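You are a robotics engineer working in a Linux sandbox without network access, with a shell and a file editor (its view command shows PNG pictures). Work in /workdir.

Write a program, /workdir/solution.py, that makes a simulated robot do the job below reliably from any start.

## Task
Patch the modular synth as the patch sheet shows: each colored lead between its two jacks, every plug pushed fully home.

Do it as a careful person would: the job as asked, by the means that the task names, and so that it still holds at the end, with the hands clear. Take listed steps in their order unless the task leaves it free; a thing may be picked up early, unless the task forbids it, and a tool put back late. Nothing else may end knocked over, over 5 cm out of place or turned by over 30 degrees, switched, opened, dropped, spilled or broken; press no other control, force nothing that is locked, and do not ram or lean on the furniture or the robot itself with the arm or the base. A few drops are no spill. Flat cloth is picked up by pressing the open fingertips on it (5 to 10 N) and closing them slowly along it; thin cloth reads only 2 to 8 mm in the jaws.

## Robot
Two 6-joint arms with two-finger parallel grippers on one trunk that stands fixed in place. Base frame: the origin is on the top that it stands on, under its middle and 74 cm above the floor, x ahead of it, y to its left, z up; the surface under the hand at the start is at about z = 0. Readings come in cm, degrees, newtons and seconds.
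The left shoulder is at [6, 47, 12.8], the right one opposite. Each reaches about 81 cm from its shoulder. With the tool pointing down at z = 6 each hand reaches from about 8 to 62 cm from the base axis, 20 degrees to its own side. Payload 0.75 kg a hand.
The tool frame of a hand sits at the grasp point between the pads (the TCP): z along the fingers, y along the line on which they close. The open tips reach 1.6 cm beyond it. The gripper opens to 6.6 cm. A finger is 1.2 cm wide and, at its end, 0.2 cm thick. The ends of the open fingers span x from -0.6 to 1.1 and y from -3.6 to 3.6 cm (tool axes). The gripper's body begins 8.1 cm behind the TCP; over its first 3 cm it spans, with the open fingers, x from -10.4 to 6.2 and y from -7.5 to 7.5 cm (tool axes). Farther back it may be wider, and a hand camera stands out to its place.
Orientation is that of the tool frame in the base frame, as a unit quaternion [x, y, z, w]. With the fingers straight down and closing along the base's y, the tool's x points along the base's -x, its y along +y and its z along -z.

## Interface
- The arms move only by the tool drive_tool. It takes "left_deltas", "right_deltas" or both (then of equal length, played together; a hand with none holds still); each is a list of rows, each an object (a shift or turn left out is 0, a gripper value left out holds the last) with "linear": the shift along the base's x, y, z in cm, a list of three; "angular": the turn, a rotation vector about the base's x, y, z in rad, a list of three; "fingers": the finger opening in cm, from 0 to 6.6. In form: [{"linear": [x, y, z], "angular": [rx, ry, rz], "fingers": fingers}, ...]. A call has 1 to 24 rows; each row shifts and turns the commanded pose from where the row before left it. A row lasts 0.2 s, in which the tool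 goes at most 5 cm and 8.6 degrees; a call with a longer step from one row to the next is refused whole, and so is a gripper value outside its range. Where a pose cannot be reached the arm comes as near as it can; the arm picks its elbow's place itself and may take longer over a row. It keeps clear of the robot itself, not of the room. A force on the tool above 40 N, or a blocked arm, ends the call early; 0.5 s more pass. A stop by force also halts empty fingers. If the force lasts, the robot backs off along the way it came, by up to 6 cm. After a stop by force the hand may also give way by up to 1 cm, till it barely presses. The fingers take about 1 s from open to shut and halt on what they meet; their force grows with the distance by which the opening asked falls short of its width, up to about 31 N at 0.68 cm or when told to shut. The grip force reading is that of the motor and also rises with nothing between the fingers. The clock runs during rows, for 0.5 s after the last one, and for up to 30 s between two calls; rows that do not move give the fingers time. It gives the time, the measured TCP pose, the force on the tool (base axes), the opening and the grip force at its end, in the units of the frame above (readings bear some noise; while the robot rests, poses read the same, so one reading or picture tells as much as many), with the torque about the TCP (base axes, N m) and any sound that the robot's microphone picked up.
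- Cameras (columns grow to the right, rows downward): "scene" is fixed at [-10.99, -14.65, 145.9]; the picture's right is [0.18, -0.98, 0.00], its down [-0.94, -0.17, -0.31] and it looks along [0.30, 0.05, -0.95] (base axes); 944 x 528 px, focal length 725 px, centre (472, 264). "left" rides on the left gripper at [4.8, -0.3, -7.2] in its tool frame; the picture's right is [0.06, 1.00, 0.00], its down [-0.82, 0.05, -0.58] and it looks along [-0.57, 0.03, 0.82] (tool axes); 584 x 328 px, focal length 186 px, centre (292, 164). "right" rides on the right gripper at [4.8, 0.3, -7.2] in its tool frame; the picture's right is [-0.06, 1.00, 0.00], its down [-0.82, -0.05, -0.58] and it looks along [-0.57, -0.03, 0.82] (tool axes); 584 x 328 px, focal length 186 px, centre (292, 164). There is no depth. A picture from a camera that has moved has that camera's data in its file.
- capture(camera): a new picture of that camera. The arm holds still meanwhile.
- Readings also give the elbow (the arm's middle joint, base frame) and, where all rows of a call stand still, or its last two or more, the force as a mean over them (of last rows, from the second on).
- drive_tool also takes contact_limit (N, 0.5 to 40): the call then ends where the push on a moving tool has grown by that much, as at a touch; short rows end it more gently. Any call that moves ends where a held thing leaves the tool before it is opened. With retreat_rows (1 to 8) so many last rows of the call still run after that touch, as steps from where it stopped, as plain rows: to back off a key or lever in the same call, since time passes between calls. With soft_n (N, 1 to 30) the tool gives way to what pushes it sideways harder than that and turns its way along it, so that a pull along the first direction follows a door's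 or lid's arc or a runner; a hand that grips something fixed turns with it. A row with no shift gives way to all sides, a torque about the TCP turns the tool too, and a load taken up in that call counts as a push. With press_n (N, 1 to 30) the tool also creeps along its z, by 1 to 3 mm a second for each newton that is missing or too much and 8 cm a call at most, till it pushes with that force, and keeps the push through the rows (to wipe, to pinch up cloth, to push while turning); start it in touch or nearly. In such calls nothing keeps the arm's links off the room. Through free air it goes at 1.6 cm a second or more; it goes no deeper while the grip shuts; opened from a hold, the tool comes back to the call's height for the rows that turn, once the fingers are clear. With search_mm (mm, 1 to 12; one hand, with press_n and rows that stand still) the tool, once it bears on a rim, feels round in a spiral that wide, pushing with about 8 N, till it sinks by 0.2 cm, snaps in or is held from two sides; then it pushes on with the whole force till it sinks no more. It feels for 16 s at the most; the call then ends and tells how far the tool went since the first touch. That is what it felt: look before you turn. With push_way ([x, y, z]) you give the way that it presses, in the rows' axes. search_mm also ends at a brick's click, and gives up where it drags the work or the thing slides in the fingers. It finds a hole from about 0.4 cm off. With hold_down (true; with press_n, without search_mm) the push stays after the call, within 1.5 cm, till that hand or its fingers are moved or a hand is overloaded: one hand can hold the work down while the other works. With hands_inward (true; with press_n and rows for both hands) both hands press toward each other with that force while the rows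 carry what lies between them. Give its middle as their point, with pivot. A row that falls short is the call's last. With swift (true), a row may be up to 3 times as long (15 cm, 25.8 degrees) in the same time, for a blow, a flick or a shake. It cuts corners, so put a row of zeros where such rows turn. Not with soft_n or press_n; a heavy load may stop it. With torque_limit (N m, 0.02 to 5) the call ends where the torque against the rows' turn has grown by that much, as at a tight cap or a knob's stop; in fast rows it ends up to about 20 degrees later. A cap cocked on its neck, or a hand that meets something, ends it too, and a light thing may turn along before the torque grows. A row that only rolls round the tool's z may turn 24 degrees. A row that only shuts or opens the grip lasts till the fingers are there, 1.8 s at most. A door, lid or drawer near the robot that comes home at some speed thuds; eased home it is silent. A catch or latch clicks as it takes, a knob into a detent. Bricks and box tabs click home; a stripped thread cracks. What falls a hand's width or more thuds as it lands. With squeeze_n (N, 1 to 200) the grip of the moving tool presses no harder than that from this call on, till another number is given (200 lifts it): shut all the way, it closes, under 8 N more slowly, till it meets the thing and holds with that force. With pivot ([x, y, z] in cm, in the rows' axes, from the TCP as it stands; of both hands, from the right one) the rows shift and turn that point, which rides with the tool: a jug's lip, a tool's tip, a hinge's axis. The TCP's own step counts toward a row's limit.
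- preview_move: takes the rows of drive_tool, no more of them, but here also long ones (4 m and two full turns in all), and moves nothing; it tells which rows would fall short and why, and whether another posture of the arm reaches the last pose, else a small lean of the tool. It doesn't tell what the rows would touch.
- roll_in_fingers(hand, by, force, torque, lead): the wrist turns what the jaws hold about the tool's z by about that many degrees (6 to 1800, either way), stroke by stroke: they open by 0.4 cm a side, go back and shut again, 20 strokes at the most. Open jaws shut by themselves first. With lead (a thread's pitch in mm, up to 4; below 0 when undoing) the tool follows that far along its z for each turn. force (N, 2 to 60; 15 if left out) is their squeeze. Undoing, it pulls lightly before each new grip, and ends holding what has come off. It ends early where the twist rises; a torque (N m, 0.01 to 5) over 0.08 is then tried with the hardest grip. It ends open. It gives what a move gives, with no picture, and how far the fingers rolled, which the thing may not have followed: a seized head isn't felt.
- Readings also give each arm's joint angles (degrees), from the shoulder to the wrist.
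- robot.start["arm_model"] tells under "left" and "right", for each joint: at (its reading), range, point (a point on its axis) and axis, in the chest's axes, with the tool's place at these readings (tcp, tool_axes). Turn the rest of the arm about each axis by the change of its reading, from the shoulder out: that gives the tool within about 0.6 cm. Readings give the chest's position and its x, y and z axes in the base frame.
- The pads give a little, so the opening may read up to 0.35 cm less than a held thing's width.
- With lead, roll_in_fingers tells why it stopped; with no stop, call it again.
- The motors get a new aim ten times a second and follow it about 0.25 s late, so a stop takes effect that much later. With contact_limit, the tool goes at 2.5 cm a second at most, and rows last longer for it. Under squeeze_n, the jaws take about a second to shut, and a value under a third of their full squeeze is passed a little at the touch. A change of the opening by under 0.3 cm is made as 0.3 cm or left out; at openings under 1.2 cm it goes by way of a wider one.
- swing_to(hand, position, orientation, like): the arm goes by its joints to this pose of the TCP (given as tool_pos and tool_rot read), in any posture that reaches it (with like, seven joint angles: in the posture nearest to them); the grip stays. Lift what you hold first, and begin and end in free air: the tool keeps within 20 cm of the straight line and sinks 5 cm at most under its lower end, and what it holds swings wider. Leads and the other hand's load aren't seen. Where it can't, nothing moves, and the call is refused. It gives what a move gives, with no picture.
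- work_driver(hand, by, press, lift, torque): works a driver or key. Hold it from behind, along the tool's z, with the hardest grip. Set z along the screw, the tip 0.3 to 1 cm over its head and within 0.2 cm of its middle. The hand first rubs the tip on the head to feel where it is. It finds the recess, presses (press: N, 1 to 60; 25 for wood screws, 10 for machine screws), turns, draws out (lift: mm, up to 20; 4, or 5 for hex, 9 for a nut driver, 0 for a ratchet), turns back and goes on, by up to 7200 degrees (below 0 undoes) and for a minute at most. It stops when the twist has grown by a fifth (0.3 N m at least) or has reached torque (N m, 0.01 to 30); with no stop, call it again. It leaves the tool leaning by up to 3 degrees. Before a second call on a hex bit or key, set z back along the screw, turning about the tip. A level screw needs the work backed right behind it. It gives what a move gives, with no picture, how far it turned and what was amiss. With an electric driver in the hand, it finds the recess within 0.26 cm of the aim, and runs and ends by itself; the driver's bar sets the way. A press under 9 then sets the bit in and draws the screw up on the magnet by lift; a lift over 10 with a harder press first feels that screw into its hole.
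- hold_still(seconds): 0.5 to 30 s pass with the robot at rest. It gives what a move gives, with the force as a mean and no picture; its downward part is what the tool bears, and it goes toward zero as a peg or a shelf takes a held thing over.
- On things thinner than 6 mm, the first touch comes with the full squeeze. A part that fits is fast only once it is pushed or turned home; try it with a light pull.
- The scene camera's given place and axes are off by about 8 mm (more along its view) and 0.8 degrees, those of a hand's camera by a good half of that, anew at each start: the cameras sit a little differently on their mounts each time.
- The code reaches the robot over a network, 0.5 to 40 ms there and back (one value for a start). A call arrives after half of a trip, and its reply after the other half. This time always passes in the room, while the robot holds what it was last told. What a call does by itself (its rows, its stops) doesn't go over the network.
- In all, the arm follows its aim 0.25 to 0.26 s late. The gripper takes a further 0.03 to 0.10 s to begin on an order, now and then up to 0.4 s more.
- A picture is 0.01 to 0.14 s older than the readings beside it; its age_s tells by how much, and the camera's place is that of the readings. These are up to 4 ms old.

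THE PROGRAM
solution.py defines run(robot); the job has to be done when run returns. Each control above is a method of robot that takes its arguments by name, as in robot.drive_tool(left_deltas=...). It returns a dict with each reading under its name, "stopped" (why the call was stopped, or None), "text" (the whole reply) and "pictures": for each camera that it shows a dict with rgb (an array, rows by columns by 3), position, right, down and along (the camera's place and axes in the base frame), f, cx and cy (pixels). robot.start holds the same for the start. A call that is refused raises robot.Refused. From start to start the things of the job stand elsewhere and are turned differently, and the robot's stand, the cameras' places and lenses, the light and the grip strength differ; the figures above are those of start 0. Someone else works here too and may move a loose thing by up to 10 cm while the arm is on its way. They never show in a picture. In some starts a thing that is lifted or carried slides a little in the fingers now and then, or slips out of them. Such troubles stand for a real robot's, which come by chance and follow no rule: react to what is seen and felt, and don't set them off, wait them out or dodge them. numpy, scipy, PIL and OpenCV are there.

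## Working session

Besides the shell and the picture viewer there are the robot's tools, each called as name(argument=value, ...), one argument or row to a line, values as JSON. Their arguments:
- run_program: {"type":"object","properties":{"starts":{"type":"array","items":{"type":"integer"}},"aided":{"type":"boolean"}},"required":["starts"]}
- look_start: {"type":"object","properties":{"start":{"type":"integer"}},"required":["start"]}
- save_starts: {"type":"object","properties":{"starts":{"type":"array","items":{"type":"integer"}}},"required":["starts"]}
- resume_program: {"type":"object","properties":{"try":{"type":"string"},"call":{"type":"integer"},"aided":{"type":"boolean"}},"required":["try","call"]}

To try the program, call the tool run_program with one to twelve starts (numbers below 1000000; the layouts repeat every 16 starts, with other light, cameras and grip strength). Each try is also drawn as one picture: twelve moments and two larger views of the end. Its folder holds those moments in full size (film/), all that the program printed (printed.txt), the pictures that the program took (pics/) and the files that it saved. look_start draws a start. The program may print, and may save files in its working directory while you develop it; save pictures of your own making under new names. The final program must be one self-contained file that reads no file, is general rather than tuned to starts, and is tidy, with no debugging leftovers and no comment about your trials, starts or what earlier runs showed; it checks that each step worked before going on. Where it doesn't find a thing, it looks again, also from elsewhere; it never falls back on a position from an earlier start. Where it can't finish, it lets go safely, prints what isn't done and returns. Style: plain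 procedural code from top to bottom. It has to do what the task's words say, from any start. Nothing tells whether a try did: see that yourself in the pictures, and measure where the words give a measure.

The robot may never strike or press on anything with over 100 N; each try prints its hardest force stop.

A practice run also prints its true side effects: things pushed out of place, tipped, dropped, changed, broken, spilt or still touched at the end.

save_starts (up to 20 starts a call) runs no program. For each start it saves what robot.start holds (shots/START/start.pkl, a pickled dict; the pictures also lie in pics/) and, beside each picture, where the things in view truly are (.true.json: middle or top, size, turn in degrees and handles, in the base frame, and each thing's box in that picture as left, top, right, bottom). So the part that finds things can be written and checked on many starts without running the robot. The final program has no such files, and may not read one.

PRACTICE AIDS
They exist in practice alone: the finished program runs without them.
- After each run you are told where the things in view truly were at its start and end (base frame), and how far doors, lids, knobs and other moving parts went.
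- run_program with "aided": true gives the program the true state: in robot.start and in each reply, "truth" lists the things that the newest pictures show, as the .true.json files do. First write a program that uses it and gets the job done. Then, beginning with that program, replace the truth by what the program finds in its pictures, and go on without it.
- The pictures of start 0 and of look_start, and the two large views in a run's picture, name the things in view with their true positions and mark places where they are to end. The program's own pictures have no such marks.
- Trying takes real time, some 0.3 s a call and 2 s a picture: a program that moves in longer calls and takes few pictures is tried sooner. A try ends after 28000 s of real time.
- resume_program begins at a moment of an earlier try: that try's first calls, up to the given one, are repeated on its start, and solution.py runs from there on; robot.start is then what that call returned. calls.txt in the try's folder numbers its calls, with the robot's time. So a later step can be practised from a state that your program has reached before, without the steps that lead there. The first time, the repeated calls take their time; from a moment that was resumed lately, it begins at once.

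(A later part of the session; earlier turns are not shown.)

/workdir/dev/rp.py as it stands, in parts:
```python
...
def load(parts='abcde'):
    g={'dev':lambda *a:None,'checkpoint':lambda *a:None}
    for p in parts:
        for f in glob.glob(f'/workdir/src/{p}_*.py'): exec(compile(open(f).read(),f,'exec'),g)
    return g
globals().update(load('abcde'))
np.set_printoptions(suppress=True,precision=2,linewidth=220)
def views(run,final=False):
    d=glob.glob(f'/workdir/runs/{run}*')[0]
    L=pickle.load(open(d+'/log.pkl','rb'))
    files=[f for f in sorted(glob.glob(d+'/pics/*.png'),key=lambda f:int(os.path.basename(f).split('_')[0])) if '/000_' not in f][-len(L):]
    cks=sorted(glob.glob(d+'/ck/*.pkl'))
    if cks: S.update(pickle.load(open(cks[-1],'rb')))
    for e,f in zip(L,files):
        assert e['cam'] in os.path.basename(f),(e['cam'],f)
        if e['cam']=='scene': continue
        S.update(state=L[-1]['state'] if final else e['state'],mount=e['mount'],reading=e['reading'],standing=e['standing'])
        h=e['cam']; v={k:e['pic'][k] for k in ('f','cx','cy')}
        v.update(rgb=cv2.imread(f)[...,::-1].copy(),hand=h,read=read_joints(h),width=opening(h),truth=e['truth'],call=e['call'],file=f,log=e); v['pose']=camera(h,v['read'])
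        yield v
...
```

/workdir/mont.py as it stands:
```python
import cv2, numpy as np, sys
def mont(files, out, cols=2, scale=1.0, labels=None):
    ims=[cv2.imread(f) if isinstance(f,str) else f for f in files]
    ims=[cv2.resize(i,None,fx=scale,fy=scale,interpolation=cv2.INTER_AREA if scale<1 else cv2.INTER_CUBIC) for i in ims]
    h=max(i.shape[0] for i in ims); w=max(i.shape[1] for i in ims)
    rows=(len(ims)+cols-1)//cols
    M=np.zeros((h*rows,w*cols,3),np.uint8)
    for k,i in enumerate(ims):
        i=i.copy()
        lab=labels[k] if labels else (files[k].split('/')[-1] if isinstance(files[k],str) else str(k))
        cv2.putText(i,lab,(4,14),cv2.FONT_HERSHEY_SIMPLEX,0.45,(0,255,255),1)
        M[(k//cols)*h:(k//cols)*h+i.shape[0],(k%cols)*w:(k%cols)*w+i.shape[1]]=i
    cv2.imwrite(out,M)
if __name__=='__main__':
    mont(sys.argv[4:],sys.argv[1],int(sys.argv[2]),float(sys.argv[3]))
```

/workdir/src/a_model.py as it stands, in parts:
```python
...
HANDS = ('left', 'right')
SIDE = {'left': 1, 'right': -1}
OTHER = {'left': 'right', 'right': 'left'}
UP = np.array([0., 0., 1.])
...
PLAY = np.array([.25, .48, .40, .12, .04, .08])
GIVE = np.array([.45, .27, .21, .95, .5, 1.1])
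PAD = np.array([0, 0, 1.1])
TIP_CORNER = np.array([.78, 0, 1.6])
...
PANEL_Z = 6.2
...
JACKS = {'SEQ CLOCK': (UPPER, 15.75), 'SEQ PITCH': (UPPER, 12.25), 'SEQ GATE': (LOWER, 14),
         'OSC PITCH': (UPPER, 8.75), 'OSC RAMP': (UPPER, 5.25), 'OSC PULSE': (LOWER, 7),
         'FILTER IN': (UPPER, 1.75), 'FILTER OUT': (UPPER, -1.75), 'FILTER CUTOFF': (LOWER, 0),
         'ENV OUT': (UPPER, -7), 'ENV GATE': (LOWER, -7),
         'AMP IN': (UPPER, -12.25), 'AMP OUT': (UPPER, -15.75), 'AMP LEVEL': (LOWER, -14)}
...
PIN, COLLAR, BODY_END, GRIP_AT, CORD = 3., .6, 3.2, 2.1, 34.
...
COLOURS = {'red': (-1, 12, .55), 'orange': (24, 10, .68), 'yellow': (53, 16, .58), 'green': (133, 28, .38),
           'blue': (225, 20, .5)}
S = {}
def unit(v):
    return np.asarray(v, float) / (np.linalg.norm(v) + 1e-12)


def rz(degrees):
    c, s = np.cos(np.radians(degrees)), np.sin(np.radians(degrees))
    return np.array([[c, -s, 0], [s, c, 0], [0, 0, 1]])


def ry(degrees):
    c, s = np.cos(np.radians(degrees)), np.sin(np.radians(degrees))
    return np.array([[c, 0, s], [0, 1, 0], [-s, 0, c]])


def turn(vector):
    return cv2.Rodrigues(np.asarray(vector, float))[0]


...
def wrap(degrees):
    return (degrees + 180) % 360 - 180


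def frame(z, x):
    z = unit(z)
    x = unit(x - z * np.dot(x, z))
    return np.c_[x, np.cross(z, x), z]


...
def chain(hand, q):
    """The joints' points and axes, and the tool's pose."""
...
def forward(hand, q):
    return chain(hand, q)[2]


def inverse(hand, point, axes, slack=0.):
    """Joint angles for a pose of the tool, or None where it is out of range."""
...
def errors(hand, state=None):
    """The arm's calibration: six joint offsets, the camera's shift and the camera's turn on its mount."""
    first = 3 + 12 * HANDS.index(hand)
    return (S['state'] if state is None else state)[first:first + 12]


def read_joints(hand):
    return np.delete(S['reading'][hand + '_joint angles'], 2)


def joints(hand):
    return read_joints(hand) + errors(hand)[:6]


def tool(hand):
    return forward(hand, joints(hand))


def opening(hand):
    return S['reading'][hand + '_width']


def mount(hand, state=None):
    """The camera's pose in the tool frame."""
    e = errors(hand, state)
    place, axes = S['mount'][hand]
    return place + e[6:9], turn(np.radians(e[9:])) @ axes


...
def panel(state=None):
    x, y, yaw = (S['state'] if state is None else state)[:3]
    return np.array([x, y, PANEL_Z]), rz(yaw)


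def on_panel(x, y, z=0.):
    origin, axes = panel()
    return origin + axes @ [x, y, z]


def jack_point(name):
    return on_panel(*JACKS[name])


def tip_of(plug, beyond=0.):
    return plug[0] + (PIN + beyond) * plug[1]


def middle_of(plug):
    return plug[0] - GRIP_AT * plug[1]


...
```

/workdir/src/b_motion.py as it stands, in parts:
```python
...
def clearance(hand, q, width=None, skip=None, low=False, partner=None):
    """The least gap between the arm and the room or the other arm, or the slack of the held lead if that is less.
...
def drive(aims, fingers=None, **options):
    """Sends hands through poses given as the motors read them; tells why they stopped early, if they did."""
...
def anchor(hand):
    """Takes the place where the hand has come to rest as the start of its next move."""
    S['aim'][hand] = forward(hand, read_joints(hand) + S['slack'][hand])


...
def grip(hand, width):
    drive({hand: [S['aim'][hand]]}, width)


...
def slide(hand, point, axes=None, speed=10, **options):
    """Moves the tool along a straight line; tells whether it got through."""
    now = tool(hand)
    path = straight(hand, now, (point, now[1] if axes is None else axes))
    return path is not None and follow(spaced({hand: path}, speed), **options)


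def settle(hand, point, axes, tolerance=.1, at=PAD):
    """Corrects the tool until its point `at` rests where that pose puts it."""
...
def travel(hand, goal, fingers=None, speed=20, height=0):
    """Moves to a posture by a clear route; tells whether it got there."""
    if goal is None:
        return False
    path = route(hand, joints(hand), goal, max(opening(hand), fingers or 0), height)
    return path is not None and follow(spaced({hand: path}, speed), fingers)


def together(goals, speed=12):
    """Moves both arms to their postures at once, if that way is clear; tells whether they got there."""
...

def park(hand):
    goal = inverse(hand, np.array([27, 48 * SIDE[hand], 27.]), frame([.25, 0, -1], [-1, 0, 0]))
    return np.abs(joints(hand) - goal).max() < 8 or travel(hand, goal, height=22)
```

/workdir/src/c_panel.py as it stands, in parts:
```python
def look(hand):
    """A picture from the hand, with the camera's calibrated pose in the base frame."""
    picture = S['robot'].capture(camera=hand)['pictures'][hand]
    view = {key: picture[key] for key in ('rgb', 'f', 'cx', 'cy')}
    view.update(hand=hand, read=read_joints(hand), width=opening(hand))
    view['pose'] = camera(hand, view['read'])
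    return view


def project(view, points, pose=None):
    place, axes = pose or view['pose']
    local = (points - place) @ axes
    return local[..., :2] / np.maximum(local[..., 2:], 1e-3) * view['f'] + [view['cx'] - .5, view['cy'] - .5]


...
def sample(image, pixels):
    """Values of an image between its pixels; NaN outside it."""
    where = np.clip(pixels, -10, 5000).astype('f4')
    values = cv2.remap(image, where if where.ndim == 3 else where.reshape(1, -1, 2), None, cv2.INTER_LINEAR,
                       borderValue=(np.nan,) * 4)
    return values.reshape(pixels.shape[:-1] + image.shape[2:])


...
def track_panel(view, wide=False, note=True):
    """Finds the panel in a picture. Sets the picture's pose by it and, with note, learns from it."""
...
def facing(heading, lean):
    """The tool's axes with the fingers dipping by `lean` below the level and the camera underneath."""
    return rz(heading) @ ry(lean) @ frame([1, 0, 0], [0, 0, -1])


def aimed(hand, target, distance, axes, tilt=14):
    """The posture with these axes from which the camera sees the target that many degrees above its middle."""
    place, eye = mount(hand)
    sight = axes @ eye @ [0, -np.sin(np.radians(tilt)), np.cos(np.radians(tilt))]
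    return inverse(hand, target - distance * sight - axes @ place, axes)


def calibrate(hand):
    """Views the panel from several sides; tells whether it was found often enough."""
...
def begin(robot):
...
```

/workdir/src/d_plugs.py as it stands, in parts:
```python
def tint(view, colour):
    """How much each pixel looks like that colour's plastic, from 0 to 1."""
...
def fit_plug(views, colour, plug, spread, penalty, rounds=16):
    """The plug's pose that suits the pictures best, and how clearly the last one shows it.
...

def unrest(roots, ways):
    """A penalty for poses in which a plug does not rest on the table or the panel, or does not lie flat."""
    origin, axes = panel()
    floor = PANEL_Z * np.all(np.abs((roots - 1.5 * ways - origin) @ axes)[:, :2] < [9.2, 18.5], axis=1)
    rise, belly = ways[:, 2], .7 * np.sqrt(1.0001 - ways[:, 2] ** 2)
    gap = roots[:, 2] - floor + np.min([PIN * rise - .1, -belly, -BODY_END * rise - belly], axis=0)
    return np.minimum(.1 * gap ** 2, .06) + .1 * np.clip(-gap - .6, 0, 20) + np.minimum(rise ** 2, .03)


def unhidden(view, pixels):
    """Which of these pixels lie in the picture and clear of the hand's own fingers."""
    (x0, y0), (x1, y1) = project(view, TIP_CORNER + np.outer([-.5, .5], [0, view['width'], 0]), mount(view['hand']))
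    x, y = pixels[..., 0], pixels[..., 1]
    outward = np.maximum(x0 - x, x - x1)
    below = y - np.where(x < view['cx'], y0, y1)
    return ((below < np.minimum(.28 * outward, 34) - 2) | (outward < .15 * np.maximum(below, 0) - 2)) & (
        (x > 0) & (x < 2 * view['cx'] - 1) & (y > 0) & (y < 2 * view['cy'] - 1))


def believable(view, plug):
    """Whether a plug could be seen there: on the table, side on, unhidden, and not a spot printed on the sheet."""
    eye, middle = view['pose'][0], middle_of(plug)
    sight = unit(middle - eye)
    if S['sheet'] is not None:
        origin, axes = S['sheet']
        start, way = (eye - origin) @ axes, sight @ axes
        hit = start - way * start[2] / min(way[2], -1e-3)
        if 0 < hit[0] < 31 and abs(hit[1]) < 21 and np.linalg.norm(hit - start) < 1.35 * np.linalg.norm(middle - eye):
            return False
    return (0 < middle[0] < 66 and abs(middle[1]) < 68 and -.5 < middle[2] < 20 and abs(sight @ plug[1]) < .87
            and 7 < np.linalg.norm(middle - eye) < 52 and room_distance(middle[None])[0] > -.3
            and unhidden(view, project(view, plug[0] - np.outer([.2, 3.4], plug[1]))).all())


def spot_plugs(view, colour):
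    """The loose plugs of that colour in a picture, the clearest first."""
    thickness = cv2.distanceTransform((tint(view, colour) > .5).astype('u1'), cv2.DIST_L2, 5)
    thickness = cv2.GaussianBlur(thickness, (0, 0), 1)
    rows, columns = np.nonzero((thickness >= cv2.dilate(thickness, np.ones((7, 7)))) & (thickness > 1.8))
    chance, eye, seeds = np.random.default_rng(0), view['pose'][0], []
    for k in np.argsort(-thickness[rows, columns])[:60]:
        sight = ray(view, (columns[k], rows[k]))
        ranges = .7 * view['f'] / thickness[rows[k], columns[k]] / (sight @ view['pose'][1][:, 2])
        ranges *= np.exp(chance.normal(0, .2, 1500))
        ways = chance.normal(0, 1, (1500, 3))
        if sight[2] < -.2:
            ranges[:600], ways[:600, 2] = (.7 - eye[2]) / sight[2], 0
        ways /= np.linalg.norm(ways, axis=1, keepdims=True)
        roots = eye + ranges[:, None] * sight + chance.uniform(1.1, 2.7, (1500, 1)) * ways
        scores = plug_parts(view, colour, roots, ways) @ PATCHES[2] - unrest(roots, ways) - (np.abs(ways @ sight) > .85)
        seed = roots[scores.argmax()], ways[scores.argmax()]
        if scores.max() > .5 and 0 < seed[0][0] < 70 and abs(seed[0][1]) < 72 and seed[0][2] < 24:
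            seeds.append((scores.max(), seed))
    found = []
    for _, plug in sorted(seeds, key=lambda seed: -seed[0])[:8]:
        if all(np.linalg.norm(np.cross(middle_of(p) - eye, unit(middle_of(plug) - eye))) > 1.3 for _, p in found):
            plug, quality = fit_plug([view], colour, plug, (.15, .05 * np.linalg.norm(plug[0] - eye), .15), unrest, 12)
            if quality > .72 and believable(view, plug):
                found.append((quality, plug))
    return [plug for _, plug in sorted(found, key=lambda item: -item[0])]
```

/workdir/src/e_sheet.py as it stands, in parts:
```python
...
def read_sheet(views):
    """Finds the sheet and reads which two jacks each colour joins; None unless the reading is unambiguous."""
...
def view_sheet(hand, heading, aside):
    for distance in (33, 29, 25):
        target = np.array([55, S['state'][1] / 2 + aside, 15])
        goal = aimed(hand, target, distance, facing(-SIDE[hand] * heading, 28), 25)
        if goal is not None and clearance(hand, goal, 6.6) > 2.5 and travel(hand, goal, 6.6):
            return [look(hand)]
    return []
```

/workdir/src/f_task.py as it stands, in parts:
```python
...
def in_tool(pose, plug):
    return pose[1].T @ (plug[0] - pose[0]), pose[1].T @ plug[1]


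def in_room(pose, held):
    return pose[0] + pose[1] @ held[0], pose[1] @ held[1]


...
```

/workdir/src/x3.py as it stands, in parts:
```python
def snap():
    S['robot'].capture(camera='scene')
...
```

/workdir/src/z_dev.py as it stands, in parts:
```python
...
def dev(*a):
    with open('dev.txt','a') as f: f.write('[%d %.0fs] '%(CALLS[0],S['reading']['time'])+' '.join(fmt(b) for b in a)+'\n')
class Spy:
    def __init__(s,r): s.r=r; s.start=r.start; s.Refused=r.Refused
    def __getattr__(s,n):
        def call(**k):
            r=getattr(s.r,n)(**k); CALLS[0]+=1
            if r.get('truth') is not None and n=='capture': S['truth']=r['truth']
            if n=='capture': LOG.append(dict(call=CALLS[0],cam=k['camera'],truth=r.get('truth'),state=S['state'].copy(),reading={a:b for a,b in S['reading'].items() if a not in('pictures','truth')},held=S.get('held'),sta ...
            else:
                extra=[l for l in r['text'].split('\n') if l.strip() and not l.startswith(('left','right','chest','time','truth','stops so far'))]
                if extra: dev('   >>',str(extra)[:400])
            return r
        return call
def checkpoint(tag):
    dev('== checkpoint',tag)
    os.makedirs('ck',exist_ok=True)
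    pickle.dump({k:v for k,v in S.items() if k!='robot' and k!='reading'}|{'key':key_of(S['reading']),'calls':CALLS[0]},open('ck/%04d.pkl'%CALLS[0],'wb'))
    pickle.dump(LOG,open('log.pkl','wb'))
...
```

```bash
cd /workdir && python3 - <<'E'
p='/workdir/src/d_plugs.py'; s=open(p).read()
a=s.index("def unrest"); b=s.index("def unhidden")
s=s[:a]+'''def over_floor(roots, ways):
    """How high each plug's lowest point is over the table or the panel."""
    origin, axes = panel()
    floor = PANEL_Z * np.all(np.abs((roots - 1.5 * ways - origin) @ axes)[..., :2] < [9.2, 18.5], axis=-1)
    rise, belly = ways[..., 2], .7 * np.sqrt(1.0001 - ways[..., 2] ** 2)
    return roots[..., 2] - floor + np.min([PIN * rise - .1, -belly, -BODY_END * rise - belly], axis=0)


def unrest(roots, ways):
    """A penalty for poses in which a plug does not rest on anything, or does not lie flat."""
    gap = over_floor(roots, ways)
    return np.minimum(.1 * gap ** 2, .06) + .1 * np.clip(-gap - .6, 0, 20) + np.minimum(ways[:, 2] ** 2, .03)


'''+s[b:]
s=s.replace("and -.5 < middle[2] < 20 and abs(sight @ plug[1]) < .87","and -1.5 < over_floor(*plug) < 5.5 and abs(sight @ plug[1]) < .87")
s=s.replace("and 7 < np.linalg.norm(middle - eye) < 52 and","and sight[2] < -.1 and 7 < np.linalg.norm(middle - eye) < 52\n            and")
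s=s.replace("and seed[0][2] < 24:","and seed[0][2] < 18 and sight[2] < -.05:")
open(p,'w').write(s)
p='/workdir/src/c_panel.py'; s=open(p).read()
s=s.replace("view.update(hand=hand, read=read_joints(hand), width=opening(hand))","view.update(hand=hand, read=read_joints(hand), width=opening(hand))")
open(p,'w').write(s)
E
cat > src/f_grip.py <<'E'


def lean_of(held):
    return np.degrees(np.arcsin(held[1][2]))


def holding(hand):
    """Whether the hand still has its plug."""
    if not .9 < opening(hand) < 1.6:
        S['held'].pop(hand, None)
    return hand in S['held']


def gaze(hand, target, distance=30, heading=0):
    """A picture of that place from above, or None where the arm cannot get one."""
    for aside, lean in ((0, 100), (0, 85), (30, 90), (0, 70), (60, 90), (30, 70), (-30, 90), (90, 90), (30, 55), (0, 55)):
        goal = aimed(hand, target, distance, facing(heading - SIDE[hand] * aside, lean), 25)
        if goal is not None and clearance(hand, goal, 6.6) > 3 and travel(hand, goal, 6.6, height=18):
            return look(hand)
    return None


def grip_pose(plug, lean, side):
    """The tool's pose on a plug, coming from that side; the wrist leans over the cord, so the camera sees the pin."""
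    side = unit(side - plug[1] * (side @ plug[1]))
    s, c = np.sin(np.radians(lean)), np.cos(np.radians(lean))
    axes = frame(s * plug[1] - c * side, c * plug[1] + s * side)
    point = middle_of(plug) - axes @ PAD
    lowest = min((point + axes @ [x, 0, 1.6])[2] for x in (-.6, .7))
    return point - (lowest + .05) * (lowest < .35) * UP, axes


def backed(plug, lean, side, distance):
    """The pose from which the hand moves in on that grip."""
    point, axes = grip_pose(plug, lean, side)
    return point + distance * unit(side + .5 * UP), axes


def plan_grip(hand, plug):
    """The best grip that this arm can take without touching anything: its cost, lean and side; or None."""
    if plug[1][2] < -.6:
        sides = [(abs(wrap(a - 100 * SIDE[hand])) * .08, rz(a)[:, 0]) for a in range(0, 360, 10)]
    else:
        sides = [(abs(a) * .6, turn(plug[1] * np.radians(a)) @ UP) for a in (0, -15, 15, -30, 30)]
    options = [(cost + 35 - lean + 30 * (lean < 26), lean, side)
               for cost, side in sides for lean in (35, 31, 27, 15, 0, -15)]
    for cost, lean, side in sorted(options, key=lambda option: option[0]):
        postures = [inverse(hand, *backed(plug, lean, side, d)) for d in (0, 6)]
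        if all(q is not None for q in postures) and np.abs(postures[0] - postures[1]).max() < 60:
            if min(clearance(hand, q, 3.2, low=True) for q in postures) > .5:
                return cost, lean, side
    return None


def crowding(view, plug):
    """The share of the strips beside a plug, where the fingers come down, that other leads take up."""
    across = unit(np.cross(plug[1], view['pose'][0] - plug[0]))
    points = np.array([plug[0] - s * plug[1] + u * across for s in np.arange(1, 3.3, .3)
                       for u in (-1.9, -1.6, -1.3, -1.05, 1.05, 1.3, 1.6, 1.9)])
    return sum(np.nan_to_num(sample(tint(view, colour), project(view, points))).mean() for colour in COLOURS)


def search(colour):
    """Looks over the table, first where that colour was last seen; yields a hand and a plug that it can grip."""
    stations = [(hand, np.array([x, SIDE[hand] * y, 0.])) for hand in HANDS
                for x, y in ((38, 38), (24, 38), (50, 36), (13, 26), (27, 10), (42, 10), (15, 6), (32, 56))]
    last = S['seen'].get(colour)
    if last is None:
        stations.sort(key=lambda station: (abs(station[1][1]) != 38, station[0] in S['surveyed']))
    else:
        stations.sort(key=lambda station: np.linalg.norm((station[1] - last) * [1, .6, 0]))
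        stations.insert(0, (stations[0][0], last * [1, 1, 0]))
    for viewer, target in stations:
        park(OTHER[viewer])
        view = gaze(viewer, target)
        if view is None:
            continue
        for other in COLOURS:
            if other not in S['seen']:
                S['seen'].update({other: plug[0] for plug in spot_plugs(view, other)[:1]})
        options = []
        for plug in spot_plugs(view, colour):
            S['seen'][colour] = plug[0]
            for hand in HANDS:
                plan = plan_grip(hand, plug)
                if plan is not None:
                    options.append((plan[0] + 60 * crowding(view, plug) + 8 * (hand != viewer) + .1 * plug[0][0], hand, plug))
        dev('search', colour, viewer, target, [(c, h, p[0]) for c, h, p in options])
        for _, hand, plug in sorted(options, key=lambda option: option[0])[:2]:
            yield hand, plug


def check_grip(hand, views, spread=(.25, .3, .08)):
    """Measures how the plug sits in the fingers; tells whether it is there."""
    if not holding(hand):
        return False
    before = S['held'][hand]

    def strain(roots, ways):
        moved = roots - GRIP_AT * ways - middle_of(before)
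        return (np.minimum(.5 * np.sum(moved ** 2, axis=1), .06) + .5 * np.sum((ways - before[1]) ** 2, axis=1)
                + .5 * (roots - GRIP_AT * ways)[:, 1] ** 2)

    views = [dict(view, pose=mount(hand)) for view in views]
    held, quality = fit_plug(views, S['colour'], before, spread, strain)
    if quality < .8:
        held, quality = fit_plug(views[-1:], S['colour'], before, (.7, .6, .25), strain)
    dev('   in hand', hand, middle_of(held), lean_of(held), held[1][1], quality, opening(hand))
    if quality > .6:
        S['held'][hand] = held
    return quality > .6


def pick(hand, plug):
    """Moves in on a plug, measuring it again on the way, and grips it; tells whether the hand has it."""
    for attempt in range(3):
        plan = plan_grip(hand, plug)
        dev('pick', hand, plug, plan)
        if plan is None or not travel(hand, inverse(hand, *backed(plug, *plan[1:], 6)), 3.2, height=14 * (attempt == 0)):
            return False
        views = [look(hand)]
        found, quality = fit_plug(views, S['colour'], plug, (.4, .7, .1), unrest)
        dev('   far', found, quality)
        if quality < .75:
            near = sorted(spot_plugs(views[0], S['colour']), key=lambda p: np.linalg.norm(p[0] - plug[0]))
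            if not near:
                return False
            found = near[0]
        moved, plug = np.linalg.norm(found[0] - plug[0]) + 6 * np.linalg.norm(found[1] - plug[1]), found
        if moved > 2.5 and attempt < 2:
            continue
        close = backed(plug, *plan[1:], 1.8)
        if not slide(hand, *close, 8):
            return False
        settle(hand, *close, .15)
        views.append(look(hand))
        found, quality = fit_plug(views, S['colour'], plug, (.2, .3, .06), unrest)
        dev('   near', found, quality)
        if quality > .75 and np.linalg.norm(middle_of(found) - middle_of(plug)) < 1.2:
            point, axes = grip_pose(found, *plan[1:])
            q = inverse(hand, point, axes, 2.5)
            if q is not None and clearance(hand, q, low=True) > .2 and slide(hand, point, axes, 4):
                grip(hand, 0)
                S['held'][hand] = in_tool(tool(hand), found)
                dev('   gripped', opening(hand))
                slide(hand, tool(hand)[0] + 4 * UP, speed=8)
                if check_grip(hand, [look(hand)]):
                    return True
                slide(hand, point + .5 * UP, axes, 6)
                let_go(hand)
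        slide(hand, *backed(plug, *plan[1:], 6), 8)
    return False


def let_go(hand):
    S['held'].pop(hand, None)
    grip(hand, 2.6)
    anchor(hand)


def dangle(hand):
    """Lifts the lead by its plug and stands the other plug on its tip in the lane before the synth."""
    side, yaw = SIDE[hand], S['state'][2]
    axes = facing(yaw - side * 85, 65)
    for y in (20, 24, 28, 32, 36):
        spot = on_panel(-16, side * y, 39 - PANEL_Z)
        goal = inverse(hand, spot, axes)
        if goal is not None and goal[2] > 28 and clearance(hand, goal) > 2:
            break
    else:
        return None
    park(OTHER[hand])
    if not (travel(hand, goal, speed=14, height=27) and slide(hand, spot - 5 * UP, axes, 5) and holding(hand)):
        return None
    return on_panel(-16, side * (y - 8), 3 - PANEL_Z)


def hand_over(hand):
    """Gets the lead's other plug into the other hand; tells whether that worked."""
    other, foot = OTHER[hand], dangle(hand)
    dev('dangle', hand, foot)
    snap()
    if foot is None:
        return False
    for heading, distance in ((75, 22), (60, 22), (45, 24)):
        goal = aimed(other, foot + 2 * UP, distance, facing(S['state'][2] + SIDE[hand] * heading, 50), 22)
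        if goal is None or clearance(other, goal, 6.6) < 1 or not travel(other, goal, 6.6, height=20):
            continue
        for _ in range(3):
            plugs = [p for p in spot_plugs(look(other), S['colour']) if np.linalg.norm(p[0] - foot) < 16]
            dev('   hanging', plugs)
            if not plugs or not holding(hand):
                break
            plug = min(plugs, key=lambda p: np.linalg.norm(p[0] - foot))
            if over_floor(*plug) > .9:
                slide(hand, tool(hand)[0] - (over_floor(*plug) + 1) * UP, speed=4)
            elif pick(other, plug):
                return True
            else:
                break
    return False
E
cat > src/g_patch.py <<'E'


def upright_pose(held, root, heading, tilt=0):
    """The tool's pose that stands the held plug with its pin's root at that point, its cord tilted ahead."""
    axes = rz(heading) @ ry(tilt) @ frame(-UP, [1, 0, 0]) @ frame(held[1], UP).T
    return root - axes @ held[0], axes


def push_pose(jack, height, heading):
    """The tool's pose with the fingers' lowest corners on the jack's axis, that high over the panel."""
    axes = facing(heading, 35)
    return jack_point(jack) + height * UP + .12 * rz(heading)[:, 0] - axes @ TIP_CORNER, axes


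def hover_pose(hand, jack, heading, tilt=0):
    return upright_pose(S['held'][hand], jack_point(jack) + 8 * UP - 3 * rz(heading)[:, 0], heading, tilt)


def plan_heading(hand, jack):
    """The best way for the tool to face at a jack; None where this arm has no way."""
    best, away = None, inverse(OTHER[hand], *parking(OTHER[hand]))
    held = S['held'].pop(hand, None)
    for angle in np.arange(-80, 81, 5):
        heading = S['state'][2] + angle
        poses = [push_pose(jack, BODY_END, heading)]
        poses += [upright_pose(held, jack_point(jack) + z * UP, heading) for z in (1., 8)] if held else []
        postures = [inverse(hand, *pose) for pose in poses]
        if any(q is None for q in postures):
            continue
        gap = min(clearance(hand, q, 2.6, skip=jack, partner=away) for q in postures)
        cost = (abs(angle + 15 * SIDE[hand]) * .3 + 15 * max(1.4 - gap, 0)
                + max(28 - postures[0][4], 0) + max(60 - postures[0][2], 0) * .5)
        if gap > .1 and (best is None or cost < best[0]):
            best = cost, heading, gap
    S['held'].update({hand: held} if held else {})
    dev('heading', hand, jack, best)
    return best and best[1]


def bring(hand, jack, heading):
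    """Takes both plugs over the panel: this hand's to its jack, the other one aside, with the cord hanging ahead."""
    other = OTHER[hand]
    slide(hand, tool(hand)[0] + max(17 - tool(hand)[0][2], 0) * UP)
    for aside, angle in ((17, 30), (20, 40), (23, 50), (15, 55)):
        spot = on_panel(-3, JACKS[jack][1] + SIDE[other] * aside, 12)
        waiting = upright_pose(S['held'][other], spot, S['state'][2] - SIDE[other] * angle, 35)
        goals = {hand: inverse(hand, *hover_pose(hand, jack, heading, 25)), other: inverse(other, *waiting)}
        if together(goals):
            return True
    return False


def tip_over(hand, jack):
    return tip_of(in_room(tool(hand), S['held'][hand])) - jack_point(jack)


def insert(hand, jack, heading):
    """Stands the held plug in a jack and lets go of it; gives the height of its pin's root, or None."""
    if not travel(hand, inverse(hand, *hover_pose(hand, jack, heading)), speed=10, height=15):
        return None
    views = [look(hand)]
    if not check_grip(hand, views) or not track_panel(views[0]):
        dev('   no panel')
        return None
    ahead = rz(heading)[:, 0]
    for shift in (0, .35, -.35):
        for height in (2., .6):
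            target = jack_point(jack) + (PIN + height) * UP + shift * ahead
            point, axes = upright_pose(S['held'][hand], target, heading)
            q = inverse(hand, point, axes, 2.5)
            if q is None or clearance(hand, q, skip=jack) < 0 or not slide(hand, point, axes, 6):
                return None
            views = views[-1:] + [look(hand)]
            dev('   track', track_panel(views[-1]))
            if height > 1 and not check_grip(hand, views):
                return None
        point, axes = upright_pose(S['held'][hand], jack_point(jack) + (PIN + .6) * UP + shift * ahead, heading)
        miss = settle(hand, point, axes, .08, tip_of(S['held'][hand]))
        look(hand)
        slide(hand, point - 1.4 * UP, axes, 2)
        dev('   tip', miss, tip_over(hand, jack), S['reading'][hand + '_wrist_force'])
        if tip_over(hand, jack)[2] < -.5:
            slide(hand, point - 2.6 * UP, axes, 2)
        if tip_over(hand, jack)[2] > -1.2:
            drive({hand: [S['aim'][hand]] * 3}, press_n=9, push_way=[0, 0, -1], search_mm=5)
            anchor(hand)
        view = look(hand)
        if not check_grip(hand, [view]):
            return None
        tip = tip_over(hand, jack)
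        dev('   tip', tip, S['reading'][hand + '_wrist_force'])
        if tip[2] < -.6 and np.hypot(*tip[:2]) < .9:
            let_go(hand)
            S['standing'][jack] = S['colour']
            return PIN + tip[2]
        slide(hand, tool(hand)[0] + (2 - tip[2]) * UP, speed=4)
    return None


def height_in(view, jack, guess):
    """How high the root of the pin stands over its jack in that picture, or None if no plug shows there."""
    def stray(roots, ways):
        return np.sum((roots - jack_point(jack))[:, :2] ** 2, axis=1) + 2 * np.sum(ways[:, :2] ** 2, axis=1)

    plug, quality = fit_plug([view], S['standing'][jack], (jack_point(jack) + guess * UP, -UP), (.5, .2, .05), stray, 12)
    dev('   stands', jack, plug[0] - jack_point(jack), plug[1], quality)
    return plug[0][2] - PANEL_Z if quality > .6 else None


def push_home(hand, jack, heading, height):
    """Closes the fingers round the cord and pushes on the plug's shoulder, step by step harder, till it is home."""
    point, axes = push_pose(jack, height + BODY_END + .6, heading)
    if not slide(hand, point, axes, 4):
        return False
    settle(hand, point, axes, .1, TIP_CORNER)
    view = look(hand)
    track_panel(view)
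    seen = height_in(view, jack, height)
    if seen is not None:
        grip(hand, .5)
        level = seen + BODY_END
        for force in (4, 9, 13, 17, 21, 25, 29, 33):
            point, axes = push_pose(jack, level - .4, heading)
            q = inverse(hand, point, axes, 2.5)
            if q is None:
                break
            points, turns, _ = chain(hand, q)
            torque = np.sum(np.cross(point + axes @ TIP_CORNER - points, -force * UP) * turns, axis=1) / 100
            stopped = drive({hand: [forward(hand, q - errors(hand)[:6] + GIVE * torque + PLAY * np.sign(torque))] * 2})
            corner = tool(hand)[0] + tool(hand)[1] @ TIP_CORNER - jack_point(jack)
            level = corner[2]
            dev('   push', force, corner, S['reading'][hand + '_wrist_force'], opening(hand))
            if stopped or np.hypot(*corner[:2]) > .7 or level < BODY_END + .25:
                break
        point, axes = push_pose(jack, max(level, BODY_END) + .8, heading)
        slide(hand, point, axes, 4)
        let_go(hand)
    slide(hand, point - 4 * rz(heading)[:, 0] + 1.2 * UP, speed=6)
    view = look(hand)
    track_panel(view)
    height = height_in(view, jack, .3)
    slide(hand, tool(hand)[0] - 4 * rz(heading)[:, 0] + 4 * UP)
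    return height is not None and height < .3


def plug_in(hand, jack):
    heading = plan_heading(hand, jack)
    if heading is None:
        return False
    if OTHER[hand] in S['held'] and not bring(hand, jack, heading):
        return False
    snap()
    height = insert(hand, jack, heading)
    if height is None:
        return False
    dev('home', jack, push_home(hand, jack, heading, height))
    snap()
    park(hand)
    return True


def patch_lead(colour, pair):
    S['colour'] = colour
    for hand, plug in search(colour):
        if pick(hand, plug):
            break
    else:
        return False
    if not hand_over(hand):
        return False
    checkpoint('both held')
    snap()
    return plug_in(OTHER[hand], pair[HANDS.index(OTHER[hand])]) and plug_in(hand, pair[HANDS.index(hand)])
E
cat > src/x4.py <<'E'

def run(robot):
    begin(robot)
    if not S.get('resumed'):
        S['surveyed']=set()
        views=[]
        for hand in HANDS:
            park(OTHER[hand])
            dev('calibrated',calibrate(hand))
            views+=view_sheet(hand,30,0)
        S['patch']=read_sheet(views); dev(S['patch'])
    for colour in ('blue','yellow','red','orange','green'):
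        if colour in S['standing'].values(): continue
        checkpoint(colour)
        if not patch_lead(colour,S['patch'][colour]): break
    snap()
E
python3 - <<'E'
p='/workdir/src/b_motion.py'; s=open(p).read()
a=s.index("def park(")
s=s[:a]+'''def parking(hand):
    return np.array([27, 48 * SIDE[hand], 27.]), frame([.25, 0, -1], [-1, 0, 0])


def park(hand):
    goal = inverse(hand, *parking(hand))
    return np.abs(joints(hand) - goal).max() < 8 or travel(hand, goal, height=22)
'''
open(p,'w').write(s)
p='/workdir/src/z_dev.py'; s=open(p).read()
s=s.replace("class Spy:","def snap(): S['robot'].capture(camera='scene')\nclass Spy:")
s=s.replace("held=S.get('held'),","held=dict(S['held']),white=S['white'],colour=S['colour'],sheet=S['sheet'],")
s=s.replace("not l.startswith(('left','right','chest','time','truth','stops so far'))","not l.startswith(('left','right','chest','time','truth','stops so far'))")
s=s.replace("            if r.get('truth') is not None and n=='capture': S['truth']=r['truth']\n","")
open(p,'w').write(s)
p='/workdir/dev/rp.py'; s=open(p).read()
s=s.replace("standing=e['standing'])","standing=e['standing']); S.update({k:e[k] for k in ('held','white','colour','sheet') if e.get(k) is not None or k=='sheet' and k in e})")
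s=s.replace("load('abcde')","load('abcdefg')")
open(p,'w').write(s)
E
mkdir -p old; mv src/f_task.py src/x1.py src/x2.py src/x3.py t?.py t1[0-2].py old/; sh mk.sh a_ b_ c_ d_ e_ f_ g_ x4
cat > t16.py <<'E'
from dev.rp import *
import json
V=list(views('012_start0',True))
S['held']={}; S['sheet']=None; S['colour']=None
way=np.array([np.cos(.57),0,np.sin(.57)]); held=(PAD+GRIP_AT*way,way)
P={'red': ['OSC RAMP', 'FILTER IN'], 'orange': ['ENV OUT', 'AMP LEVEL'], 'yellow': ['SEQ PITCH', 'OSC PITCH'], 'green': ['SEQ GATE', 'ENV GATE'], 'blue': ['FILTER OUT', 'AMP IN']}
log=[]
plan_heading.__globals__['dev']=lambda *a:log.append(a[-1])
for order in (('blue','yellow','red','orange','green'),('red','blue','yellow','orange','green'),('yellow','red','blue','orange','green')):
  print(order)
  for k in range(0,16):
    T=json.load(open(glob.glob(f'/workdir/shots/{k}/pics/*scene.true.json')[0]))['things']
    y=[t for t in T if 'synth' in t['name']][0]
    S['state'][:3]=[*y['centre'][:2],y['yaw']+90]; S['standing']={}; log.clear()
    for c in order:
        for h,j in zip(HANDS,P[c]):
            S['held']={h:held}; plan_heading(h,j); S['standing'][j]=c
    print('%2d %5.1f %3.0f'%(k,*S['state'][1:3]),' '.join('%4.0f/%.1f'%(b[1]-S['state'][2],b[2]) if b else '  ----  ' for b in log))
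E
python3 t16.py
```

```text
('blue', 'yellow', 'red', 'orange', 'green')
 0  -9.3 -10  -15/2.4   15/2.4  -15/2.4   15/0.9   -5/0.7    5/0.7  -20/1.5   15/2.4  -15/2.4   15/2.4
 1  -9.1   0  -15/2.4   15/2.4  -15/2.4   15/0.9   -5/0.7    5/0.7  -25/1.3   15/2.4  -15/2.4   15/2.4
 2 -10.1   2  -20/2.4   15/2.4  -15/2.4   15/0.9   -5/0.7    5/0.7  -25/1.3   15/2.4  -15/2.4   15/2.4
 3   8.1   4  -15/2.4   15/2.4  -15/2.4   40/1.3   -5/0.7   10/0.6  -15/1.7   15/2.4  -15/2.4   15/2.4
 4   6.1  -4  -15/2.4   15/2.4  -15/2.4   40/1.3   -5/0.7   10/0.6  -15/1.7   15/2.4  -15/2.4   15/1.3
 5  -6.3 -16  -15/2.4   15/2.4  -15/2.4   15/0.9   -5/0.7    5/0.7  -15/1.7   15/2.4  -15/2.4   15/2.4
 6 -11.6 -11  -15/2.4   15/2.4  -15/2.4   15/0.9   -5/0.7    5/0.7  -25/1.3   15/2.4  -15/2.4   15/2.4
 7   1.5   9  -15/2.4   15/2.4  -15/2.4   15/0.9   -5/0.7    5/0.7  -15/1.7   15/2.4  -15/2.4   15/2.4
 8  -6.4 -15  -15/2.4   15/2.4  -15/2.4   15/0.9   -5/0.7    5/0.7  -15/1.7   15/2.4  -15/2.4   15/2.4
 9  -0.4   1  -15/2.4   15/2.4  -15/2.4   15/0.9   -5/0.7    5/0.7  -15/1.7   15/2.4  -15/2.4   15/2.4
10   0.7 -13  -15/2.4   15/2.4  -15/2.4   25/1.0   -5/0.7    5/0.7  -15/1.7   15/2.4  -15/2.4   20/2.3
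11  -5.5   0  -15/2.4   15/2.4  -15/2.4   15/0.9   -5/0.7    5/0.7  -20/1.5   15/2.4  -15/2.4   15/2.4
12   0.7  -4  -15/2.4   15/2.4  -15/2.4   15/0.9   -5/0.7    5/0.7  -15/1.7   15/2.4  -15/2.4   15/2.4
13 -10.4  -1  -15/2.4   15/2.4  -15/2.4   15/0.9   -5/0.7    5/0.7  -25/1.3   15/2.4  -15/2.4   15/2.4
14  -3.2  -4  -15/2.4   15/2.4  -15/2.4   15/0.9   -5/0.7    5/0.7  -15/1.7   15/2.4  -15/2.4   15/2.4
15 -11.5  14  -40/2.4    5/2.4  -15/2.4   15/0.9  -15/0.4    5/0.7  -65/0.2   10/2.4  -30/1.3   15/2.4
('red', 'blue', 'yellow', 'orange', 'green')
 0  -9.3 -10  -15/2.4   15/0.9   -5/0.7   15/2.4  -15/2.4    5/0.7  -20/1.5   15/2.4  -15/2.4   15/2.4
 1  -9.1   0  -15/2.4   15/0.9  -15/0.4   15/2.4  -15/2.4    5/0.7  -25/1.3   15/2.4  -15/2.4   15/2.4
 2 -10.1   2  -15/2.4   15/0.9  -15/0.4   15/2.4  -15/2.4    5/0.7  -25/1.3   15/2.4  -15/2.4   15/2.4
 3   8.1   4  -15/2.4   15/0.9   -5/0.7   15/2.4  -15/2.4   20/0.1  -15/1.7   15/2.4  -15/2.4   15/2.4
 4   6.1  -4  -15/2.4   15/0.9   -5/0.7   15/2.4  -15/2.4   20/0.1  -15/1.7   15/2.4  -15/2.4   15/1.3
 5  -6.3 -16  -15/2.4   15/0.9   -5/0.7   15/2.4  -15/2.4    5/0.7  -15/1.7   15/2.4  -15/2.4   15/2.4
 6 -11.6 -11  -15/2.4   15/0.9  -10/0.6   15/2.4  -15/2.4    5/0.7  -25/1.3   15/2.4  -15/2.4   15/2.4
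 7   1.5   9  -15/2.4   15/0.9   -5/0.7   15/2.4  -15/2.4    5/0.7  -15/1.7   15/2.4  -15/2.4   15/2.4
 8  -6.4 -15  -15/2.4   15/0.9   -5/0.7   15/2.4  -15/2.4    5/0.7  -15/1.7   15/2.4  -15/2.4   15/2.4
 9  -0.4   1  -15/2.4   15/0.9   -5/0.7   15/2.4  -15/2.4    5/0.7  -15/1.7   15/2.4  -15/2.4   15/2.4
10   0.7 -13  -15/2.4   15/0.9   -5/0.7   15/2.4  -15/2.4   15/0.4  -15/1.7   15/2.4  -15/2.4   20/2.3
11  -5.5   0  -15/2.4   15/0.9   -5/0.7   15/2.4  -15/2.4    5/0.7  -20/1.5   15/2.4  -15/2.4   15/2.4
12   0.7  -4  -15/2.4   15/0.9   -5/0.7   15/2.4  -15/2.4   15/0.4  -15/1.7   15/2.4  -15/2.4   15/2.4
13 -10.4  -1  -15/2.4   15/0.9  -15/0.4   15/2.4  -15/2.4    5/0.7  -25/1.3   15/2.4  -15/2.4   15/2.4
14  -3.2  -4  -15/2.4   15/0.9   -5/0.7   15/2.4  -15/2.4    5/0.7  -15/1.7   15/2.4  -15/2.4   15/2.4
15 -11.5  14  -15/2.4   15/0.9  -70/0.2    5/2.4  -15/2.4    5/0.7  -65/0.2   10/2.4  -30/1.3   15/2.4
('yellow', 'red', 'blue', 'orange', 'green')
 0  -9.3 -10  -15/2.4   15/0.9   -5/0.7   15/0.9   -5/0.7   15/2.4  -20/1.5   15/2.4  -15/2.4   15/2.4
 1  -9.1   0  -15/2.4   15/0.9   -5/0.7   15/0.9  -15/0.4   15/2.4  -25/1.3   15/2.4  -15/2.4   15/2.4
 2 -10.1   2  -15/2.4   15/0.9   -5/0.7   15/0.9  -15/0.4   15/2.4  -25/1.3   15/2.4  -15/2.4   15/2.4
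 3   8.1   4  -15/2.4   40/1.3   -5/0.7   15/0.9   -5/0.7   15/2.4  -15/1.7   15/2.4  -15/2.4   15/2.4
 4   6.1  -4  -15/2.4   40/1.3   -5/0.7   15/0.9   -5/0.7   15/2.4  -15/1.7   15/2.4  -15/2.4   15/1.3
 5  -6.3 -16  -15/2.4   15/0.9   -5/0.7   15/0.9   -5/0.7   15/2.4  -15/1.7   15/2.4  -15/2.4   15/2.4
 6 -11.6 -11  -15/2.4   15/0.9   -5/0.7   15/0.9  -10/0.6   15/2.4  -25/1.3   15/2.4  -15/2.4   15/2.4
 7   1.5   9  -15/2.4   15/0.9   -5/0.7   15/0.9   -5/0.7   15/2.4  -15/1.7   15/2.4  -15/2.4   15/2.4
 8  -6.4 -15  -15/2.4   15/0.9   -5/0.7   15/0.9   -5/0.7   15/2.4  -15/1.7   15/2.4  -15/2.4   15/2.4
 9  -0.4   1  -15/2.4   15/0.9   -5/0.7   15/0.9   -5/0.7   15/2.4  -15/1.7   15/2.4  -15/2.4   15/2.4
10   0.7 -13  -15/2.4   25/1.0   -5/0.7   15/0.9   -5/0.7   15/2.4  -15/1.7   15/2.4  -15/2.4   20/2.3
11  -5.5   0  -15/2.4   15/0.9   -5/0.7   15/0.9   -5/0.7   15/2.4  -20/1.5   15/2.4  -15/2.4   15/2.4
12   0.7  -4  -15/2.4   15/0.9   -5/0.7   15/0.9   -5/0.7   15/2.4  -15/1.7   15/2.4  -15/2.4   15/2.4
13 -10.4  -1  -15/2.4   15/0.9   -5/0.7   15/0.9  -15/0.4   15/2.4  -25/1.3   15/2.4  -15/2.4   15/2.4
14  -3.2  -4  -15/2.4   15/0.9   -5/0.7   15/0.9   -5/0.7   15/2.4  -15/1.7   15/2.4  -15/2.4   15/2.4
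15 -11.5  14  -15/2.4   15/0.9  -15/0.4   15/0.9  -70/0.2    5/2.4  -65/0.2   10/2.4  -30/1.3   15/2.4
```

run_program(
  starts=[0],
  aided=true,
)

```text
start 0: the program ran to its end; ended at 108 s after 77 calls; force stops 0; side effects: modular blue lead a is still touched; modular blue lead b is still touched; picture: runs/016_start0/film.png
truly, at the start (base frame, cm): yellow patch lead middle [40.0, 25.9, 0.8]; yellow plug middle [38.0, 38.7, 0.7], turned -180.0 degrees; yellow plug middle [42.1, 38.7, 0.7], turned 179.0 degrees; green patch lead middle [35.7, -48.3, 0.4]; green plug middle [23.8, -53.6, 0.7], turned -75.0 degrees; green plug middle [22.7, -49.7, 0.7], turned -74.0 degrees; red patch lead middle [36.3, -43.0, 0.6]; red plug middle [23.4, -45.4, 0.7], turned -90.0 degrees; red plug middle [23.4, -40.6, 0.7], turned -99.0 degrees; blue patch lead middle [29.9, 24.5, 0.6]; blue plug middle [30.5, 37.5, 0.7], turned 168.0 degrees; blue plug middle [34.7, 36.6, 0.7], turned 164.0 degrees; orange patch lead middle [43.9, 23.8, 0.5]; orange plug middle [46.5, 36.6, 0.7], turned 158.0 degrees; orange plug middle [50.5, 35.0, 0.7], turned 155.0 degrees; modular synth middle [31.3, -9.3, 3.8], turned -100.0 degrees
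truly, at the end (base frame, cm): yellow patch lead middle [40.0, 25.9, 0.8]; yellow plug middle [38.0, 38.7, 0.7], turned -180.0 degrees; yellow plug middle [42.1, 38.7, 0.7], turned 179.0 degrees; green patch lead middle [35.7, -48.3, 0.4]; green plug middle [23.8, -53.6, 0.7], turned -75.0 degrees; green plug middle [22.7, -49.7, 0.7], turned -74.0 degrees; red patch lead middle [36.3, -43.0, 0.6]; red plug middle [23.4, -45.4, 0.7], turned -90.0 degrees; red plug middle [23.4, -40.6, 0.7], turned -99.0 degrees; blue patch lead middle [34.2, -15.1, 18.0]; blue plug middle [27.3, -21.2, 8.7], turned 20.0 degrees; blue plug middle [29.1, -4.0, 17.7], turned -93.0 degrees; orange patch lead middle [43.9, 23.8, 0.5]; orange plug middle [46.5, 36.6, 0.7], turned 158.0 degrees; orange plug middle [50.5, 35.0, 0.7], turned 155.0 degrees; modular synth middle [31.3, -9.3, 3.8], turned -100.0 degrees
truly, parts that move: yellow mailer tuck flap turns from 90 (shut) to 0 (open) degrees: -0 at the start, -0 to -0 on the way, -0 at the end
```

```bash
cd /workdir && cat runs/016_start0/dev.txt | cut -c1-250; python3 mont.py v/m.png 3 .66 $(ls runs/016_start0/pics/*scene.png | sed -n 2,7p); python3 mont.py v/m2.png 3 1 $(ls runs/016_start0/pics/*t.png | tail -n 12)
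```

```text
[13 17s] calibrated True
[32 45s] calibrated True
[34 48s] sheet [ 47.02 -10.8    0.18] [0.81 0.81 0.81]
[34 48s] {'red': ['OSC RAMP', 'FILTER IN'], 'orange': ['ENV OUT', 'AMP LEVEL'], 'yellow': ['SEQ PITCH', 'OSC PITCH'], 'green': ['SEQ GATE', 'ENV GATE'], 'blue': ['FILTER OUT', 'AMP IN']}
[34 48s] == checkpoint blue
[37 54s] search blue left [38. 38.  0.] ((3.45 left [34.47 37.13  0.71]))
[37 54s] pick left ([34.47 37.13  0.71] [0.25 0.97 0.02]) (0.00 35 [0. 0. 1.])
[39 60s]    far ([34.59 37.02  0.6 ] [ 0.28  0.96 -0.02]) 1.00
[42 62s]    near ([34.61 37.02  0.59] [ 0.27  0.96 -0.01]) 1.00
[44 65s]    gripped 1.24
[46 67s]    in hand left [-0.16  0.01  1.22] 32.37 -0.01 1.00 1.24
[48 74s] dangle left [17.78  5.43  3.  ]
[51 78s]    hanging (([17.11  2.32  1.76] [-0.47 -0.66 -0.58]))
[51 78s] pick right ([17.11  2.32  1.76] [-0.47 -0.66 -0.58]) (0.00 35 [0. 0. 1.])
[53 81s]    far ([16.85  1.99  1.73] [-0.58 -0.62 -0.53]) 1.00
[56 83s]    near ([17.03  2.08  1.16] [-0.65 -0.66 -0.39]) 0.77
[58 86s]    gripped 1.26
[60 88s]    in hand right [-1.31 -0.02  0.85] 38.52 0.04 1.00 1.26
[60 88s] == checkpoint both held
[61 88s] heading right AMP IN (3.70 5.61 1.15)
[61 88s] together 1.39 3.02 5.15
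[65 93s]    in hand right [-1.45 -0.05  0.77] 43.30 0.02 0.88 1.26
[67 95s]    track True
[67 95s]    in hand right [-1.43 -0.03  0.71] 43.58 -0.01 0.83 1.26
[69 97s]    track True
[73 100s]    tip 0.07 [ 0.09  0.22 -0.57] (-0.50 0.20 5.40)
[75 102s]    >> ['the right tool went since the first touch: [0.13, -0.45, -0.71]', 'stopped in row 3 (right hand): it sank and bears again, or is held from two sides; the commanded pose is now the measured one']
[76 108s]    in hand right [-1.61 -0.01  0.63] 51.11 -0.03 0.58 1.24
```

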